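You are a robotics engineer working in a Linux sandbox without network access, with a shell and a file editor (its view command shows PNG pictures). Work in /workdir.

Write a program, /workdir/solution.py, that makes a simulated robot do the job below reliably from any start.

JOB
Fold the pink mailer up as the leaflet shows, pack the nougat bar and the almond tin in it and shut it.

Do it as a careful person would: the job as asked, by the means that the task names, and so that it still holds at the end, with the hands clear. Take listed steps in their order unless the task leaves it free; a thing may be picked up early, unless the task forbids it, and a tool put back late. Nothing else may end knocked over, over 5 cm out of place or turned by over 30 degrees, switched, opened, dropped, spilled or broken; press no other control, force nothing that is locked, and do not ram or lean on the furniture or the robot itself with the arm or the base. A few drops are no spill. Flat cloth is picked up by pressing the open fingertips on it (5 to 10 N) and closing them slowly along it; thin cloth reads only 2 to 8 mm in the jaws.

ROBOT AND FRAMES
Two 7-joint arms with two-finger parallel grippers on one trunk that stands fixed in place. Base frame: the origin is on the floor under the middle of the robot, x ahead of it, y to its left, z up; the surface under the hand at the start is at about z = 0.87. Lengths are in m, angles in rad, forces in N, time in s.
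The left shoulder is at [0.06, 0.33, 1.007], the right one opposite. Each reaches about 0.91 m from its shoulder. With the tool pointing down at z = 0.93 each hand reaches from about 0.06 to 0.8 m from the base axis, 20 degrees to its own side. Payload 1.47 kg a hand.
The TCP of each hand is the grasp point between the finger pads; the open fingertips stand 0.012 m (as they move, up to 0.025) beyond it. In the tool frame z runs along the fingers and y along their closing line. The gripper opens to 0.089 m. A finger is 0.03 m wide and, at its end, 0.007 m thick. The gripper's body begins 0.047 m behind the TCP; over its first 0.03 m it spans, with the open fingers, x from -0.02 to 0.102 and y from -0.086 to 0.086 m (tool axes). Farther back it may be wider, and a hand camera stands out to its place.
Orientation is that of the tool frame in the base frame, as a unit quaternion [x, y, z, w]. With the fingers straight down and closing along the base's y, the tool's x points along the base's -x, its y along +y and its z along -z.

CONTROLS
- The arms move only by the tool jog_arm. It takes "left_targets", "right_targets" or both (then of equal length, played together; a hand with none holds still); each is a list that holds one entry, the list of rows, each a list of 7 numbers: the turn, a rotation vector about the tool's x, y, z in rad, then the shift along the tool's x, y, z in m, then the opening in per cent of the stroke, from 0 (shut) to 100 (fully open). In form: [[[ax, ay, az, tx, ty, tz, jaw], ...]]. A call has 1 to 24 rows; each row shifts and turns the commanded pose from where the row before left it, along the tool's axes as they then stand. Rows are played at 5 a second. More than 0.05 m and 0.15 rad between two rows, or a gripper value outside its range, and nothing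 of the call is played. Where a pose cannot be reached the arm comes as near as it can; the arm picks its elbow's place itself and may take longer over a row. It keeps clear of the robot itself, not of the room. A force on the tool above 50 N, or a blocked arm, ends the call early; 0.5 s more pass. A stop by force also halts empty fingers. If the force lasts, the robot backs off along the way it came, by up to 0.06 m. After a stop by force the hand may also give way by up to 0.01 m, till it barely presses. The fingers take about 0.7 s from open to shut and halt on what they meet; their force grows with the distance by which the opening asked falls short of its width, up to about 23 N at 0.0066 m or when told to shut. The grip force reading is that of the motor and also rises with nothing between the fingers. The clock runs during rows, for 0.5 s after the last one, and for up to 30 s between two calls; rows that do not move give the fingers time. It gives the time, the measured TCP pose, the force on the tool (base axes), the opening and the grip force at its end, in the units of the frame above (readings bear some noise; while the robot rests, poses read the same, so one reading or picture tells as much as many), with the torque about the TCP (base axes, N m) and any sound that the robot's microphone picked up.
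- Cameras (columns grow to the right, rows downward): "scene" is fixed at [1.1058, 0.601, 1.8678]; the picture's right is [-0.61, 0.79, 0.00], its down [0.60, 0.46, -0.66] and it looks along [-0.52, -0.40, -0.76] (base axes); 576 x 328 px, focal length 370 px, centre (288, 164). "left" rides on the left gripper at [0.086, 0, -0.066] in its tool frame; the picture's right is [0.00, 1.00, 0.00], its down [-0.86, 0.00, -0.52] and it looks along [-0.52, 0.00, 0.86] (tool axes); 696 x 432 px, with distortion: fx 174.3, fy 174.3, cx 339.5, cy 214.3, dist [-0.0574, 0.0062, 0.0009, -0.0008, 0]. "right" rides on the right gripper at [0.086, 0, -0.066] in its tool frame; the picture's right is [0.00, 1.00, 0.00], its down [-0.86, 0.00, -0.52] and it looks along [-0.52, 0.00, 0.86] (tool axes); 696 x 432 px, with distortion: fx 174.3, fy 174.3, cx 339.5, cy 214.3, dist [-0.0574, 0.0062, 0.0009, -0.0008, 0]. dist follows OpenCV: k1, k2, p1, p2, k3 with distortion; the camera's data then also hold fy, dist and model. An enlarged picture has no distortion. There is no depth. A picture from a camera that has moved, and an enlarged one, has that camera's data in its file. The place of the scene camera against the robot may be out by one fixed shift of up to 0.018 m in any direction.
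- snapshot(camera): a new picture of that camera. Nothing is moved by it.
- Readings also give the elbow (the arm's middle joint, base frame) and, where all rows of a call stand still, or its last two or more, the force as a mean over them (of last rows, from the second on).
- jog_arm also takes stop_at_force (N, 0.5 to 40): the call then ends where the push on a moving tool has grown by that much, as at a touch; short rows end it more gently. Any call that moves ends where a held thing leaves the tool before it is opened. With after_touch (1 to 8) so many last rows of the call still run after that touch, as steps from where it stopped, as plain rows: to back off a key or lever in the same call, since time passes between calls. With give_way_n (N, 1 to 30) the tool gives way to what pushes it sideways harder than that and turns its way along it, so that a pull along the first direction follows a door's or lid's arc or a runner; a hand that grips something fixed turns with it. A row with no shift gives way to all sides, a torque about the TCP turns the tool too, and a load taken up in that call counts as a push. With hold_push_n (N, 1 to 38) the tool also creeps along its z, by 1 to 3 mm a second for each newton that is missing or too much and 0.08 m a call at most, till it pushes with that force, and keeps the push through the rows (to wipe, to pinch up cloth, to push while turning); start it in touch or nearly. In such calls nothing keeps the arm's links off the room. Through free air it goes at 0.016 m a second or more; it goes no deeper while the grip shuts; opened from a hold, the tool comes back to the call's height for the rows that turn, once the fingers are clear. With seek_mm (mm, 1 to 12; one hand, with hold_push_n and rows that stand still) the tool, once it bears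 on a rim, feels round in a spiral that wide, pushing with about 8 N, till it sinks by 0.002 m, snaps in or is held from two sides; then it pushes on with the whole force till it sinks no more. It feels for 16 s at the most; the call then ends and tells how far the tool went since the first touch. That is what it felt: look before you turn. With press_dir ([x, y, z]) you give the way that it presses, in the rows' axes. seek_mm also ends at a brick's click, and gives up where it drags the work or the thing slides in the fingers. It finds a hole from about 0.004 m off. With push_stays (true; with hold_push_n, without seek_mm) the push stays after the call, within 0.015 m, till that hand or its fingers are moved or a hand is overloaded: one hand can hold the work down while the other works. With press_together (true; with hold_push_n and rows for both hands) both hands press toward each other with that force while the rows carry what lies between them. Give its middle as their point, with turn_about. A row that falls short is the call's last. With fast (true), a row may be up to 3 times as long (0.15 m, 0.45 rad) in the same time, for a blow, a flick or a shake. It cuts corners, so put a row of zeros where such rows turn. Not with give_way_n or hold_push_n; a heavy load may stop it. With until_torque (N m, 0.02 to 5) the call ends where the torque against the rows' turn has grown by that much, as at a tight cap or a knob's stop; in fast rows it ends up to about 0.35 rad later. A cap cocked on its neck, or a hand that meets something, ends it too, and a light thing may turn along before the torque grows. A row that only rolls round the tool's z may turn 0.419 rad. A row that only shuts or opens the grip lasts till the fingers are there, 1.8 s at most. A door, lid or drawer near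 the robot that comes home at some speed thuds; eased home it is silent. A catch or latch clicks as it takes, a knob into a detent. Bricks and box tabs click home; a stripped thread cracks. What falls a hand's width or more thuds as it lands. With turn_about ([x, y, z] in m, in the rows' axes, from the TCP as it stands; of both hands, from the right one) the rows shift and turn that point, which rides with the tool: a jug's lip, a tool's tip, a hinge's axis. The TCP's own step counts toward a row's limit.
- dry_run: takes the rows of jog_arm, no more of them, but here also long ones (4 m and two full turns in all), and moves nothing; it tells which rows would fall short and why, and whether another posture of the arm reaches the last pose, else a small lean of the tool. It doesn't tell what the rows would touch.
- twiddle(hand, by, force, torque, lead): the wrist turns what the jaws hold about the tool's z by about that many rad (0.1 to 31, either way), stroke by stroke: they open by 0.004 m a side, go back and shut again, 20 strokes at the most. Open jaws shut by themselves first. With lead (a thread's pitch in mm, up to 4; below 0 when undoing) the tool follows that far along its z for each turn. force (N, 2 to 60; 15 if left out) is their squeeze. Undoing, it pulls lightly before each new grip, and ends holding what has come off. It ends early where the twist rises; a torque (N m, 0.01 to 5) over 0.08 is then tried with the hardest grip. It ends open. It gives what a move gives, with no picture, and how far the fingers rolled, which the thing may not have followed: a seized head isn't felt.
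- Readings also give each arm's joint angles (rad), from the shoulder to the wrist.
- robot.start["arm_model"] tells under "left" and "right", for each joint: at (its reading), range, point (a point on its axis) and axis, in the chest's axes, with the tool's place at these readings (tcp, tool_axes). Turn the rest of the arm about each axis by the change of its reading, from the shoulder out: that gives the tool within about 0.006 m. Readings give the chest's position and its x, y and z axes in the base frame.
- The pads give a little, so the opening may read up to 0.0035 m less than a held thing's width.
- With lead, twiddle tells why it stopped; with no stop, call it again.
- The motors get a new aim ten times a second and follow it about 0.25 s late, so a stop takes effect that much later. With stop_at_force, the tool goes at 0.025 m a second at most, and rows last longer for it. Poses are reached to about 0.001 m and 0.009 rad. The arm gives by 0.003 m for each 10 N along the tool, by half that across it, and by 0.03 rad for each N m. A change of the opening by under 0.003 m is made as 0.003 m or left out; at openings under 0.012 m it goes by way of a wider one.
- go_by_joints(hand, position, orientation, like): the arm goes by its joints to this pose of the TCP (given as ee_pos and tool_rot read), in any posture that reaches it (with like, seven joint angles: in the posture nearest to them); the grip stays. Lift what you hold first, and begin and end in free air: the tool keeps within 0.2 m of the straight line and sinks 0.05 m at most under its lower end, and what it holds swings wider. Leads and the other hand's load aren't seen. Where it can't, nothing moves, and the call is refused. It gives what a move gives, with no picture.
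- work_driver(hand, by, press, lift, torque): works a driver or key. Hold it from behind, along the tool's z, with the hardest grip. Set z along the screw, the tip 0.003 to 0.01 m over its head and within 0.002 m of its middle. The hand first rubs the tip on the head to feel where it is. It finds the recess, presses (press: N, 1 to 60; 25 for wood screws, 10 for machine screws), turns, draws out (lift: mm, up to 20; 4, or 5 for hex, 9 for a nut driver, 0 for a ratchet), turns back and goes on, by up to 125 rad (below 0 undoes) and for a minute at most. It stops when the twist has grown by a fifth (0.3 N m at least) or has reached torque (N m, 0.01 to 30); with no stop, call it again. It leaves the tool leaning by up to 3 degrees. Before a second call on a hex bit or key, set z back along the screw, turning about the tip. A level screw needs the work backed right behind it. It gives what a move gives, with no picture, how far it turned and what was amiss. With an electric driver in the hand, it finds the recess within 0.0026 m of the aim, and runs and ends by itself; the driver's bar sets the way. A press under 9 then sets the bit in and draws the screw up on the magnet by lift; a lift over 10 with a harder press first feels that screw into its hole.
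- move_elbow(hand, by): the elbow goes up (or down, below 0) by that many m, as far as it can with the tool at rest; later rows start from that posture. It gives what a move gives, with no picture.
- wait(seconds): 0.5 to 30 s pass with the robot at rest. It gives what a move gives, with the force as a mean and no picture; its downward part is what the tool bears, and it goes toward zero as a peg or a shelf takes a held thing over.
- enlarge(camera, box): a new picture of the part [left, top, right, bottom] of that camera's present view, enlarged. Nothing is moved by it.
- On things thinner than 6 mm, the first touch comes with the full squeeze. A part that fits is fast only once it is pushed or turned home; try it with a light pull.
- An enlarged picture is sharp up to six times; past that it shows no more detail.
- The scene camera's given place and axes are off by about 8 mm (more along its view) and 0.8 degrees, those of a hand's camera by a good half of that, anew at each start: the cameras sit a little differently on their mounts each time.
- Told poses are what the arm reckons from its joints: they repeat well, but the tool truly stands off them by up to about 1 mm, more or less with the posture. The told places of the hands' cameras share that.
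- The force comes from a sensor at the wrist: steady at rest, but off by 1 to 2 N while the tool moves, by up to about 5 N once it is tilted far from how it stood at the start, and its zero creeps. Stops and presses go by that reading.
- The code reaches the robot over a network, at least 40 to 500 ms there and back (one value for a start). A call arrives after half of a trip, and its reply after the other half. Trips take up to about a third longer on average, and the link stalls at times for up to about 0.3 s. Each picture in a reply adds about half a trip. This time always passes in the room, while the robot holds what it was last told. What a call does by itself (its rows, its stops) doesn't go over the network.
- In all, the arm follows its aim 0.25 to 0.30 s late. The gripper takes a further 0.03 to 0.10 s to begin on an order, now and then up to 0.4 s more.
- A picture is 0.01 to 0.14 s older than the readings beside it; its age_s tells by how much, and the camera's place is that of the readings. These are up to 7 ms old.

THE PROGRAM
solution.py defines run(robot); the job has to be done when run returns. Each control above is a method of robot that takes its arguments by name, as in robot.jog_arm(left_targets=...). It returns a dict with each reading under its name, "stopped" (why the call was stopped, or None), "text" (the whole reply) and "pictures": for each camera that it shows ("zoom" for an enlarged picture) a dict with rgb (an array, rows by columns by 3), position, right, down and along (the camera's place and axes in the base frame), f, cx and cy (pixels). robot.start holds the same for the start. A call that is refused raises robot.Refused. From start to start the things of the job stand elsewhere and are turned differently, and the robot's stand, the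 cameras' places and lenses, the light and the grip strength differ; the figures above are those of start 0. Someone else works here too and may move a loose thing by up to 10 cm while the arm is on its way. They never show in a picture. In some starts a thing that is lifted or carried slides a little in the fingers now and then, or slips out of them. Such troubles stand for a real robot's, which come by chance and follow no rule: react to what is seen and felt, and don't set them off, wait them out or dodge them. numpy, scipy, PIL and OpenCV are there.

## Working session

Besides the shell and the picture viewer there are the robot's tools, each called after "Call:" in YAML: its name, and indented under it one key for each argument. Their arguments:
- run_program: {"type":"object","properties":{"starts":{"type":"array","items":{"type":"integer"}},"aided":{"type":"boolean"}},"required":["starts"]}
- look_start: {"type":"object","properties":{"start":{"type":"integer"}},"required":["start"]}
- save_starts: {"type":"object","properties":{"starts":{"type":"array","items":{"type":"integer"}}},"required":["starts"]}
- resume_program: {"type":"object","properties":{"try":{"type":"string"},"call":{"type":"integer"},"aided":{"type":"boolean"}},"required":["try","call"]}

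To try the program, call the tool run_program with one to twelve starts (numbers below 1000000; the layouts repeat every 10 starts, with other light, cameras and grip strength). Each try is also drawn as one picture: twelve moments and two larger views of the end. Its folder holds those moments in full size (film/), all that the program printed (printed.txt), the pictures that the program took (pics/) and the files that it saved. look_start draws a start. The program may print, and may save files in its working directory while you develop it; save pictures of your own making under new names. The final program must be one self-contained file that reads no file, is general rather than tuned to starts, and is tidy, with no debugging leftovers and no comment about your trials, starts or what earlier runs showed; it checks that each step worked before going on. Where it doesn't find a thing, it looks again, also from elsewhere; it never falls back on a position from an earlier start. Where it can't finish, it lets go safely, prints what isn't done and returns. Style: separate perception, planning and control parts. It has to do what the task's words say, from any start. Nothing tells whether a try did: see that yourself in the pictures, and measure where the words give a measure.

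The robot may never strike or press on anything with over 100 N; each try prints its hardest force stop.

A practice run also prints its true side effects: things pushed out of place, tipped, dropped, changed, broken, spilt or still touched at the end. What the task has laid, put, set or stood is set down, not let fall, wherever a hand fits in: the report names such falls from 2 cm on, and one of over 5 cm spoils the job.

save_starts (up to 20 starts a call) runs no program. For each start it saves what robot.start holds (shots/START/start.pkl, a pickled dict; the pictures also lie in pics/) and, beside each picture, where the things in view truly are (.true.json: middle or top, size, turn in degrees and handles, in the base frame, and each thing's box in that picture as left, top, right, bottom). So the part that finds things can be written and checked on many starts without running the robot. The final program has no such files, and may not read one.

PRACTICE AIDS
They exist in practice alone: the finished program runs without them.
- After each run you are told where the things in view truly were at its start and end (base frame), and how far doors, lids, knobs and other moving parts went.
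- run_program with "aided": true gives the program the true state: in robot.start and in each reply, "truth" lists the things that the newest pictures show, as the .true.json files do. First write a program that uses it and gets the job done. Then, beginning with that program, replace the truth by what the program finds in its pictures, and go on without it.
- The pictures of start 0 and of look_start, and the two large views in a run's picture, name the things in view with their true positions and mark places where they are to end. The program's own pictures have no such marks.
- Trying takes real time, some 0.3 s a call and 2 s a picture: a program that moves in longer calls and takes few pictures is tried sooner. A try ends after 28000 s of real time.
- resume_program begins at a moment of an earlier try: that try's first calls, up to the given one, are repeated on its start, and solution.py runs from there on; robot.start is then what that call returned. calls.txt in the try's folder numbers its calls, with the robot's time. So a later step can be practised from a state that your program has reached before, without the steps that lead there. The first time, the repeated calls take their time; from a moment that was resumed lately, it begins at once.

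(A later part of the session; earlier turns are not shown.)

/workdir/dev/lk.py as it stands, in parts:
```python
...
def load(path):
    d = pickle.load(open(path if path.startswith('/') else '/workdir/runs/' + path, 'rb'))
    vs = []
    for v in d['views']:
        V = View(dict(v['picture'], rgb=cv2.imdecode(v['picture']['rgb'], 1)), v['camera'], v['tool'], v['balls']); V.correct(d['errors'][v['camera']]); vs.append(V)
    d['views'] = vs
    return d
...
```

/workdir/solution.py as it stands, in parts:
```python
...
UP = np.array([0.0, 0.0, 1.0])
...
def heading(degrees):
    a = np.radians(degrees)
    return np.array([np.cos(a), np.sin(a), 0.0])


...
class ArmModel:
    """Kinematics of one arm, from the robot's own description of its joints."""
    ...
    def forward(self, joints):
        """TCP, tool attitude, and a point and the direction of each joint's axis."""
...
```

```bash
cd /workdir/dev; cat ../runs/044_start12/log.txt | cut -c1-220; tail -45 ../runs/044_start12/solution.py; cat > cl.py <<'E'
exec(open('lk.py').read())
import json
START = pickle.load(open('/workdir/shots/2/start.pkl', 'rb'))
M = ArmModel(START, 'left')
LEAF = {0:(.446,.559,84),1:(.418,.545,94),2:(.483,.416,91),3:(.455,.443,87),4:(.439,.618,88),5:(.422,.569,81),6:(.436,.475,88),7:(.412,.534,92),9:(.43,.594,93),'w':(.41,.42,92)}
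def leaflet(k):
    x, y, a = LEAF[k]; u = heading(a); w = heading(a - 90)
    return np.array([np.array([x, y, 0]) + u * s + w * (-0.0965 + 0.193 * t) + UP * (1.135 - 0.265 * t) for s in np.linspace(-.21, .21, 22) for t in np.linspace(0, 1, 12)])
def clearance(q, k):
    tcp, rot, P, A = M.forward(np.array(q))
    pts = leaflet(k); out = []
    for a, b in ((P[1], P[3]), (P[3], P[5]), (P[5], tcp - 0.1 * rot[:, 2])):
        t = np.clip((pts - a) @ (b - a) / ((b - a) @ (b - a)), 0, 1); out.append(np.linalg.norm(pts - a - t[:, None] * (b - a), axis=1).min())
    return np.array(out) * 1000, P[3] * 1000
if __name__ == '__main__':
    for n, where, h, q in pickle.load(open(f'/workdir/runs/{sys.argv[1]}/trace.pkl', 'rb')):
        if h == 'left':
            cs = {k: clearance(q, k)[0] for k in (1, 7, 2, 3)}
            if min(c.min() for c in cs.values()) < float(sys.argv[2]): print(n, where, np.degrees(q).round(), 'el', clearance(q, 1)[1].round(), {k: int(c.min()) for k, c in cs.items()})
E
python3 cl.py 044_start12 1000
```

```text
#7 ready [ 29 -37   8 123 -13  70  38] [ -6.2  39.  127.2]
#8 take left [ 42  20   3  97  -1  62 -68] [ 16.9  22.6 126.4]
#9 carry 72 [50 38 -6 69  4 72  0] [ 20.9  16.4 120.4]
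#10 carry 143 [ 50  43 -18  64  12  75  62] [ 22.3  16.1 118.9]
#11 carry 215 [ 65  26 -35  94  16  65 125] [ 15.9  19.2 125.1]
#12 rest [ 65  26 -35  94  16  65 125] [ 15.9  19.1 125.1]
#13 tilt [ 64  26 -34  94  16  65 125] [ 15.9  19.2 125.2]
#14 tilt [ 64  26 -34  94  16  65 126] [ 15.9  19.3 125.2]
#15 tilt [ 65  26 -36  94  17  65 125] [ 15.8  19.  125.1]
#16 carry -22 [ 59  32 -30  84  17  68 104] [ 18.2  17.8 123.2]
#17 carry -43 [ 54  37 -25  75  16  71  85] [ 20.3  16.8 121.2]
#18 carry -64 [ 51  41 -20  67  14  74  67] [ 21.8  16.1 119.4]
#19 carry -86 [ 50  44 -16  61  11  76  50] [ 22.6  15.6 118.3]
#20 carry -107 [ 49  44 -11  61   8  76  31] [ 22.5  15.4 118.2]
#21 carry -129 [49 41 -7 65  5 74 13] [ 21.7  15.9 119.4]
#22 carry -150 [50 36 -5 73  3 71 -6] [ 20.3  16.9 121.2]
#23 carry -172 [ 48  31  -1  82   1  67 -26] [ 19.1  18.7 123.2]
#24 carry -193 [ 45  25   3  90  -1  65 -47] [ 18.1  20.7 125. ]
#25 carry -215 [ 41  20   6  98  -2  62 -69] [ 17.   22.9 126.4]
#28 out [ 32 -37   7 123 -15  71  40] [ -5.9  39.5 127.2]
#29 take right [ 24  15  12 105  -3  60 103] [ 17.2  26.8 127.6]
#30 out [ 31 -37   7 123 -15  70  40] [ -5.9  39.5 127.2]
#31 scoop [ 37  16 -10 115  56  45 -11] [ 16.7  25.9 127.6]
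#32 scooped [ 41  18  -8 107  51  45  -1] [ 17.   24.4 127. ]
#33 under [ 30  12  -9 119  67  51 -24] [ 16.2  28.  128.2]
#34 under [ 30  16  -8 119  70  50 -28] [ 17.6  27.3 127.5]
#35 under [ 28  14  -9 121  69  51 -30] [ 17.3  27.9 127.8]
  !! #36  the left wrist leant on something, up to 5 N
#36 under [ 27  13 -10 122  68  53 -31] [ 17.   28.6 128. ]
  !! #37  the left wrist leant on something, up to 12 N | stopped in row 3 (left hand): the arm was blocked (forearm on something outside); the commanded pose is now the measured one
#37 TROUBLE [ 26  13 -11 123  67  54 -32] [ 16.9  28.9 128.1]
        if s.skip: return
        prior = dict(prior=(*s.box.origin, s.box.yaw), prior_angles=dict(s.angles), outcomes=outcomes, swept=swept, locked=set(s.locked))
        try: super().look(outcomes, swept)
        finally:
            t = s.keep('look', s.views, found=(*s.box.origin, s.box.yaw), found_angles=dict(s.angles), **prior)
            truth = true_angles({'truth': list(s.robot.known.values())}); p = Pose(*prior['prior'])
            err = '' if t is None else f'err={t.local(s.box.origin)[:2]},{np.degrees(wrap(s.box.yaw - t.yaw)):.1f}'
            named = set(swept) | {k for o in outcomes[:1] for k in o if 'ear' not in k}
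            show = [k for k in sorted({*s.angles, *truth}) if k in named or (k in truth and abs(s.angle(k) - truth[k]) > 5.5)]
            s.say(f'#{s.robot.n} L{s.k}', ''.join(v.camera[0] for v in s.views), f'moved={p.local(s.box.origin)[:2]},{np.degrees(wrap(s.box.yaw - p.yaw)):.0f}', err, f'cov={coverage(s.views, Shape(s.box, s.angles)):.2f}',
                  ' '.join(f'{abbr(k)}={s.angle(k):.0f}' + (f'/{truth[k]:.0f}' if k in truth else '') for k in show))
    def in_tray(s, item):
        p = super().in_tray(item); t = s.robot.known.get(item.name)
        s.keep('tray ' + item.name, s.tray_views + s.views, found=(*s.box.origin, s.box.yaw))
        s.say('   in tray', item.name, p, t and s.box.local(t['centre'])); return p
    def has_load(s):
        ok = super().has_load(); item, spot = s.load; t = s.robot.known.get(item.name); p, R = s.hands.pose(item.hand)
        print('   load', ok, f'{s.hands.opening(item.hand):.1f}', t and (np.array(t['centre']) - p) @ R / MM, file=s.robot.full); return ok
RESUME, CALL, STOP_AFTER = '', 0, None
def run(robot):
    e = Dev(robot); h = e.hands
    def arm(tag): e.say(f'#{e.robot.n}', tag, np.degrees(h.joints('left')).round().astype(int), np.array(h.reading['left_elbow']) * 100)
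    def carry(goal, side, n):
        held, bearing = handle_stance(side, 0.0), bearing_of('left', goal.origin)
        camera = twist_of(e.box.axes @ held[1]); turn_by = wrap(camera + goal.yaw - e.box.yaw - bearing) - wrap(camera - bearing)
        for part in np.linspace(0, 1, n + 1)[1:]:
            h.move('left', e.placed([held], between(e.box, goal, turn_by, part)), speed=.12); arm(f'carry {np.degrees(turn_by * part):.0f}')
        e.box = goal
    def take(side):
        a = handle_stance(side, 0.0); e.hover('left', [moved(a, 90 * UP), a]); arm('take ' + side)
    try:
        e.get_ready(); arm('ready')
        e.box = SIDE_STATION['right']; take('left'); carry(SIDE_STATION['left'], 'left', 3)
        h.rest(5.0); arm('rest')
        for k in range(3): e.move('left', [tilted(handle_stance('left', 0.0), 'left', 7.5), handle_stance('left', 0.0)], speed=.06, dwell=10); arm('tilt')
        try: carry(SIDE_STATION['right'], 'left', 10)
        except Trouble as t: arm('BLOCKED')
        e.let_go(); arm('out')
        e.box = SIDE_STATION['right']; take('right'); e.withdraw('left'); arm('out')
        e.box = Pose(.49, -.15, TABLE_Z, np.pi)
        e.hover('left', [moved(scoop_stance('front', 0.0, -12.0), 90.0 * UP), moved(scoop_stance('front', 0.0, -12.0), 5.0 * UP)]); arm('scoop')
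        e.move('left', [scoop_stance('front', 70., 20.)]); arm('scooped')
        under = wall_stance('front', 28.0, 50.0)
        for w in (moved(under, -35.0 * LIDWARD + 30.0 * UP), moved(under, -35.0 * LIDWARD), moved(under, -55.0 * LIDWARD), moved(under, -75.0 * LIDWARD), moved(under, -95.0 * LIDWARD)): e.move('left', [w], speed=.04); arm('under')
    except Trouble as t: arm('TROUBLE')
4 get_ready:6 [  62.  -13.  -23.   83.   -5.  109. -142.] el [  69.  355. 1303.] {1: 270, 7: 258, 2: 218, 3: 232}
5 get_ready:7 [ 29. -34.   8. 112. -13.  77.  37.] el [ -50.  382. 1279.] {1: 269, 7: 263, 2: 211, 3: 216}
6 get_ready:8 [ 29. -34.   8. 112. -13.  77.  36.] el [ -48.  382. 1280.] {1: 269, 7: 263, 2: 210, 3: 216}
7 withdraw:1<get_ready:9 [ 29. -37.   8. 123. -13.  70.  38.] el [ -62.  390. 1272.] {1: 235, 7: 229, 2: 166, 3: 172}
8 hover:2 [ 42.  20.   3.  97.  -1.  62. -68.] el [ 169.  226. 1264.] {1: 218, 7: 203, 2: 165, 3: 166}
9  [50. 38. -6. 69.  4. 72.  0.] el [ 209.  164. 1204.] {1: 206, 7: 191, 2: 167, 3: 163}
10  [ 50.  43. -18.  64.  12.  75.  62.] el [ 223.  161. 1189.] {1: 198, 7: 183, 2: 142, 3: 145}
11  [ 65.  26. -35.  94.  16.  65. 125.] el [ 159.  192. 1251.] {1: 226, 7: 215, 2: 142, 3: 156}
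13  [ 64.  26. -34.  94.  16.  65. 125.] el [ 159.  192. 1252.] {1: 226, 7: 214, 2: 142, 3: 156}
14  [ 64.  26. -34.  94.  16.  65. 126.] el [ 159.  192. 1252.] {1: 226, 7: 214, 2: 142, 3: 156}
15  [ 65.  26. -36.  94.  17.  65. 125.] el [ 158.  190. 1251.] {1: 227, 7: 216, 2: 143, 3: 157}
16  [ 59.  32. -30.  84.  17.  68. 104.] el [ 182.  177. 1231.] {1: 219, 7: 204, 2: 143, 3: 155}
17  [ 54.  37. -25.  75.  16.  71.  85.] el [ 203.  168. 1212.] {1: 208, 7: 193, 2: 143, 3: 151}
18  [ 51.  41. -20.  67.  14.  74.  67.] el [ 218.  161. 1194.] {1: 201, 7: 186, 2: 144, 3: 148}
19  [ 50.  44. -16.  61.  11.  76.  50.] el [ 226.  156. 1183.] {1: 199, 7: 183, 2: 146, 3: 147}
20  [ 49.  44. -11.  61.   8.  76.  31.] el [ 224.  155. 1182.] {1: 201, 7: 185, 2: 153, 3: 151}
21  [49. 41. -7. 65.  5. 74. 13.] el [ 217.  159. 1194.] {1: 203, 7: 188, 2: 161, 3: 158}
22  [50. 36. -5. 73.  3. 71. -6.] el [ 203.  169. 1213.] {1: 209, 7: 193, 2: 171, 3: 167}
23  [ 48.  31.  -1.  82.   1.  67. -26.] el [ 191.  187. 1232.] {1: 211, 7: 195, 2: 173, 3: 171}
24  [ 45.  25.   3.  90.  -1.  65. -47.] el [ 181.  207. 1250.] {1: 213, 7: 198, 2: 171, 3: 170}
25  [ 41.  20.   6.  98.  -2.  62. -69.] el [ 170.  229. 1264.] {1: 217, 7: 202, 2: 164, 3: 165}
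26 let_go:10 [ 41.  20.   6.  98.  -2.  62. -69.] el [ 171.  229. 1264.] {1: 217, 7: 202, 2: 163, 3: 165}
27 let_go:11 [ 40.  18.   6.  89.  -2.  73. -69.] el [ 163.  236. 1270.] {1: 221, 7: 206, 2: 187, 3: 184}
28 withdraw:1<let_go:12 [ 32. -37.   7. 123. -15.  71.  40.] el [ -59.  395. 1272.] {1: 236, 7: 230, 2: 167, 3: 173}
29 hover:2 [ 24.  15.  12. 105.  -3.  60. 103.] el [ 172.  268. 1276.] {1: 181, 7: 171, 2: 107, 3: 119}
30 withdraw:1 [ 31. -37.   7. 123. -15.  70.  40.] el [ -59.  395. 1272.] {1: 236, 7: 230, 2: 167, 3: 173}
31 hover:2 [ 37.  16. -10. 115.  56.  45. -11.] el [ 167.  259. 1275.] {1: 154, 7: 145, 2: 55, 3: 78}
32  [ 41.  18.  -8. 107.  51.  45.  -1.] el [ 170.  244. 1270.] {1: 183, 7: 172, 2: 96, 3: 112}
33  [ 30.  12.  -9. 119.  67.  51. -24.] el [ 162.  280. 1282.] {1: 121, 7: 113, 2: 17, 3: 47}
34  [ 30.  16.  -8. 119.  70.  50. -28.] el [ 176.  273. 1275.] {1: 118, 7: 110, 2: 9, 3: 38}
35  [ 28.  14.  -9. 121.  69.  51. -30.] el [ 173.  279. 1278.] {1: 106, 7: 98, 2: 6, 3: 28}
36  [ 27.  13. -10. 122.  68.  53. -31.] el [ 170.  286. 1280.] {1: 94, 7: 87, 2: 2, 3: 23}
37  [ 26.  13. -11. 123.  67.  54. -32.] el [ 169.  289. 1281.] {1: 87, 7: 81, 2: 7, 3: 24}
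```

```bash
cd /workdir/runs; ls 043_start17/film 043_start11/film; grep -n go_by_joints 043_start17/full.txt 043_start11/full.txt 043_start12/full.txt| cut -c1-120; grep -E "^== " 043_start17/log.txt 043_start11/log.txt | cut -c1-100
```

```text
043_start11/film:
00_0s.png
01_35s.png
02_70s.png
03_109s.png
04_164s.png
05_230s.png
06_366s.png
07_509s.png
08_664s.png
09_780s.png
10_916s.png
11_1024s.png

043_start17/film:
00_0s.png
01_36s.png
02_94s.png
03_138s.png
04_194s.png
05_275s.png
06_432s.png
07_599s.png
08_740s.png
09_869s.png
10_1073s.png
11_1234s.png
043_start17/full.txt:2:#2 5s get_ready:7 go_by_joints r tip=[ 441.5 -380.   268.6] F=[1 0 0] op=0.0 off=[576.   13.2],-4
043_start17/full.txt:5:#5 10s get_ready:7 go_by_joints l tip=[391.4 139.5 349. ] F=[0 0 0] op=0.0 off=[576.  13.],-4  
043_start17/full.txt:129:#111 182s withdraw:4<measure_blank:8 go_by_joints l tip=[  42.6 -293.7  298.4] F=[0 0 0] op=0.0
043_start17/full.txt:401:#321 725s withdraw:4<look_from:4 go_by_joints r tip=[335.7  56.9 268.7] F=[-1  0  0] op=0.0  
043_start17/full.txt:514:#378 869s withdraw:4<glance_in:3 go_by_joints r tip=[-297.4   95.7  269.5] F=[ 1 -1 -1] op=44.1
043_start17/full.txt:635:#437 1008s withdraw:4<shut:5 go_by_joints r tip=[-293.2   94.1  272.4] F=[ 0 -2  0] op=63.6  
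043_start17/full.txt:739:#490 1152s withdraw:4<shut:5 go_by_joints r tip=[-285.8   98.8  272.5] F=[ 0 -2  0] op=64.0  
043_start11/full.txt:2:#2 5s get_ready:7 go_by_joints r tip=[ 442.  -380.3  268.7] F=[0 0 0] op=0.0 off=[524.3  31.1],9 
043_start11/full.txt:5:#5 12s get_ready:7 go_by_joints l tip=[392.  139.9 348.4] F=[0 0 0] op=0.0 off=[524.3  31.1],9  
043_start11/full.txt:151:#130 232s withdraw:4<measure_blank:8 go_by_joints l tip=[  80.9 -280.5  298.3] F=[0 0 0] op=0.0
043_start11/full.txt:199:#173 339s withdraw:4<overfold_wall:14 go_by_joints r tip=[ 85.1 229.  268.1] F=[0 0 1] op=0.0 o
043_start11/full.txt:365:#319 748s withdraw:4<look_from:4 go_by_joints r tip=[-301.3   90.1  268.2] F=[1 0 0] op=0.0  
043_start11/full.txt:448:#360 848s withdraw:4<look_from:4 go_by_joints r tip=[338.6  61.2 268.6] F=[0 0 0] op=0.0  
043_start12/full.txt:2:#2 5s get_ready:7 go_by_joints r tip=[ 441.7 -380.1  268.6] F=[0 0 0] op=0.0 off=[ 581.2 -102. ],
043_start12/full.txt:5:#5 12s get_ready:7 go_by_joints l tip=[392.3 140.1 348.5] F=[0 0 0] op=0.0 off=[ 581.2 -102. ],-4
043_start12/full.txt:256:#221 541s withdraw:4<look_from:4 go_by_joints r tip=[-298.6   91.   269.1] F=[0 0 0] op=0.0  
043_start12/full.txt:289:#250 610s withdraw:4<look_from:4 go_by_joints r tip=[-298.    91.1  268.6] F=[ 0 -1  0] op=0.0 
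043_start12/full.txt:298:#257 633s withdraw:4<drop_handle:5 go_by_joints l tip=[-113.8 -204.4  298.3] F=[0 0 0] op=24.0 
043_start12/full.txt:334:#290 709s withdraw:4<look_from:4 go_by_joints r tip=[336.2  54.3 268.3] F=[0 0 0] op=0.0  
043_start12/full.txt:405:#347 864s withdraw:4<glance_in:3 go_by_joints r tip=[-293.6   92.5  269.4] F=[ 0  0 -1] op=44.0
043_start12/full.txt:511:#431 1088s withdraw:4<shut:5 go_by_joints r tip=[-286.2   90.   272. ] F=[-1  0  0] op=64.3  
043_start12/full.txt:572:#484 1241s withdraw:4<shut:5 go_by_joints r tip=[-282.    89.7  272.5] F=[0 0 0] op=63.6  
043_start17/log.txt:== #11 12s move the bar aside
043_start17/log.txt:== #25 36s slide the blank within reach
043_start17/log.txt:== #104 166s measure the blank
043_start17/log.txt:== #119 194s raise the front wall
043_start17/log.txt:== #148 269s raise the back wall
043_start17/log.txt:== #184 364s fold in the right ears
043_start17/log.txt:== #230 496s fold in the left ears
043_start17/log.txt:== #258 575s roll in and lock the left side wall
043_start17/log.txt:== #285 635s roll in and lock the right side wall
043_start17/log.txt:== #322 725s fold in the right wing
043_start17/log.txt:== #336 764s fold in the left wing
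043_start17/log.txt:== #358 824s pack the nougat bar
043_start17/log.txt:== #380 869s draw the bar to the front wall
043_start17/log.txt:== #389 890s pack the almond tin
043_start17/log.txt:== #406 920s crease the tuck flap
043_start17/log.txt:== #421 961s shut the lid
043_start11/log.txt:== #11 14s move the bar aside
043_start11/log.txt:== #25 40s slide the blank within reach
043_start11/log.txt:== #123 214s measure the blank
043_start11/log.txt:== #138 245s raise the front wall
043_start11/log.txt:== #175 339s raise the back wall
043_start11/log.txt:== #211 438s fold in the right ears
043_start11/log.txt:== #263 597s fold in the left ears
043_start11/log.txt:== #291 680s roll in and lock the left side wall
043_start11/log.txt:== #320 748s roll in and lock the right side wall
043_start11/log.txt:== #361 848s fold in the right wing
```

View /workdir/runs/043_start17/film.png

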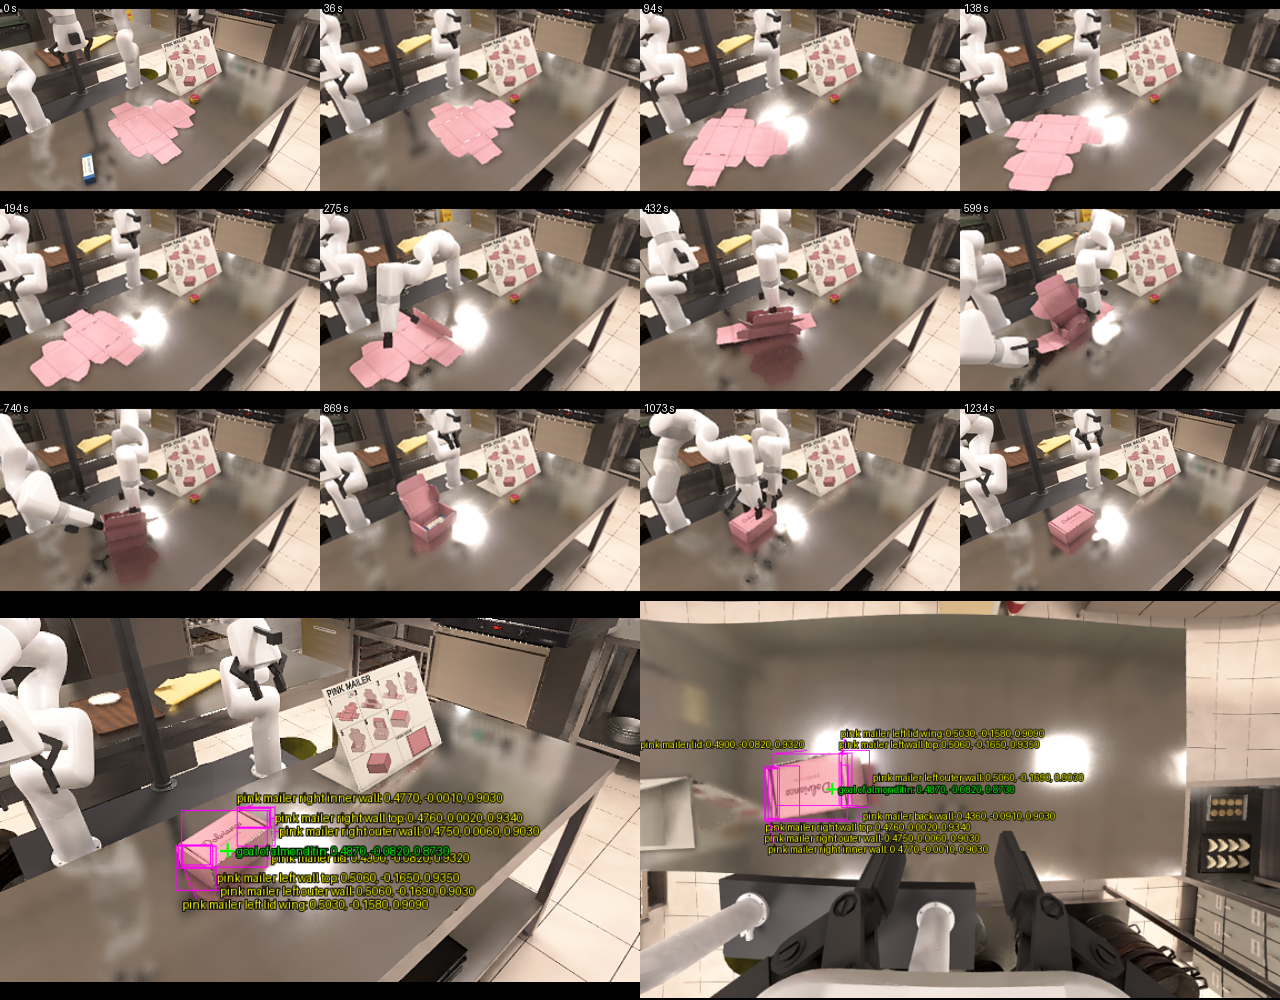

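```bash
cd /workdir/runs; python3 - <<'E'
import cv2,numpy as np
fs=['043_start17/film/07_599s.png','043_start11/film/08_664s.png']+sorted(__import__('glob').glob('043_start12/film/0[78]*'))
ims=[cv2.imread(f) for f in fs]; print(fs,[i.shape for i in ims])
ims=[cv2.resize(i[:int(i.shape[0]*.8),:int(i.shape[1]*.75)],None,fx=2,fy=2,interpolation=cv2.INTER_CUBIC) for i in ims]
cv2.imwrite('/tmp/a.png',np.vstack([np.hstack(ims[:2]),np.hstack(ims[2:4])]))
E
cd ../dev; python3 - <<'E'
exec(open('cl.py').read().split('if __name__')[0])
print(M.points*1000, M.axes, np.degrees(M.limits))
E
```

```text
['043_start17/film/07_599s.png', '043_start11/film/08_664s.png', '043_start12/film/07_631s.png', '043_start12/film/08_739s.png'] [(400, 640, 3), (400, 640, 3), (400, 640, 3), (400, 640, 3)]
[[  60.   330.  1007. ]
 [  60.   330.  1007. ]
 [   9.   286.3 1292.2]
 [  49.9  316.9 1304.2]
 [ 321.8  520.4 1393.5]
 [ 321.8  520.4 1393.5]
 [ 382.9  566.3 1296.8]] [[ 0.   0.  -1. ]
 [-0.7  0.8  0. ]
 [ 0.2  0.1 -1. ]
 [-0.6  0.8  0. ]
 [-0.8 -0.6 -0. ]
 [-0.6  0.8 -0. ]
 [-0.  -0.   1. ]] [[-175.  175.]
 [-116.  118.]
 [-175.  175.]
 [  -3.  181.]
 [-175.  175.]
 [ -95.  178.]
 [-175.  175.]]
```

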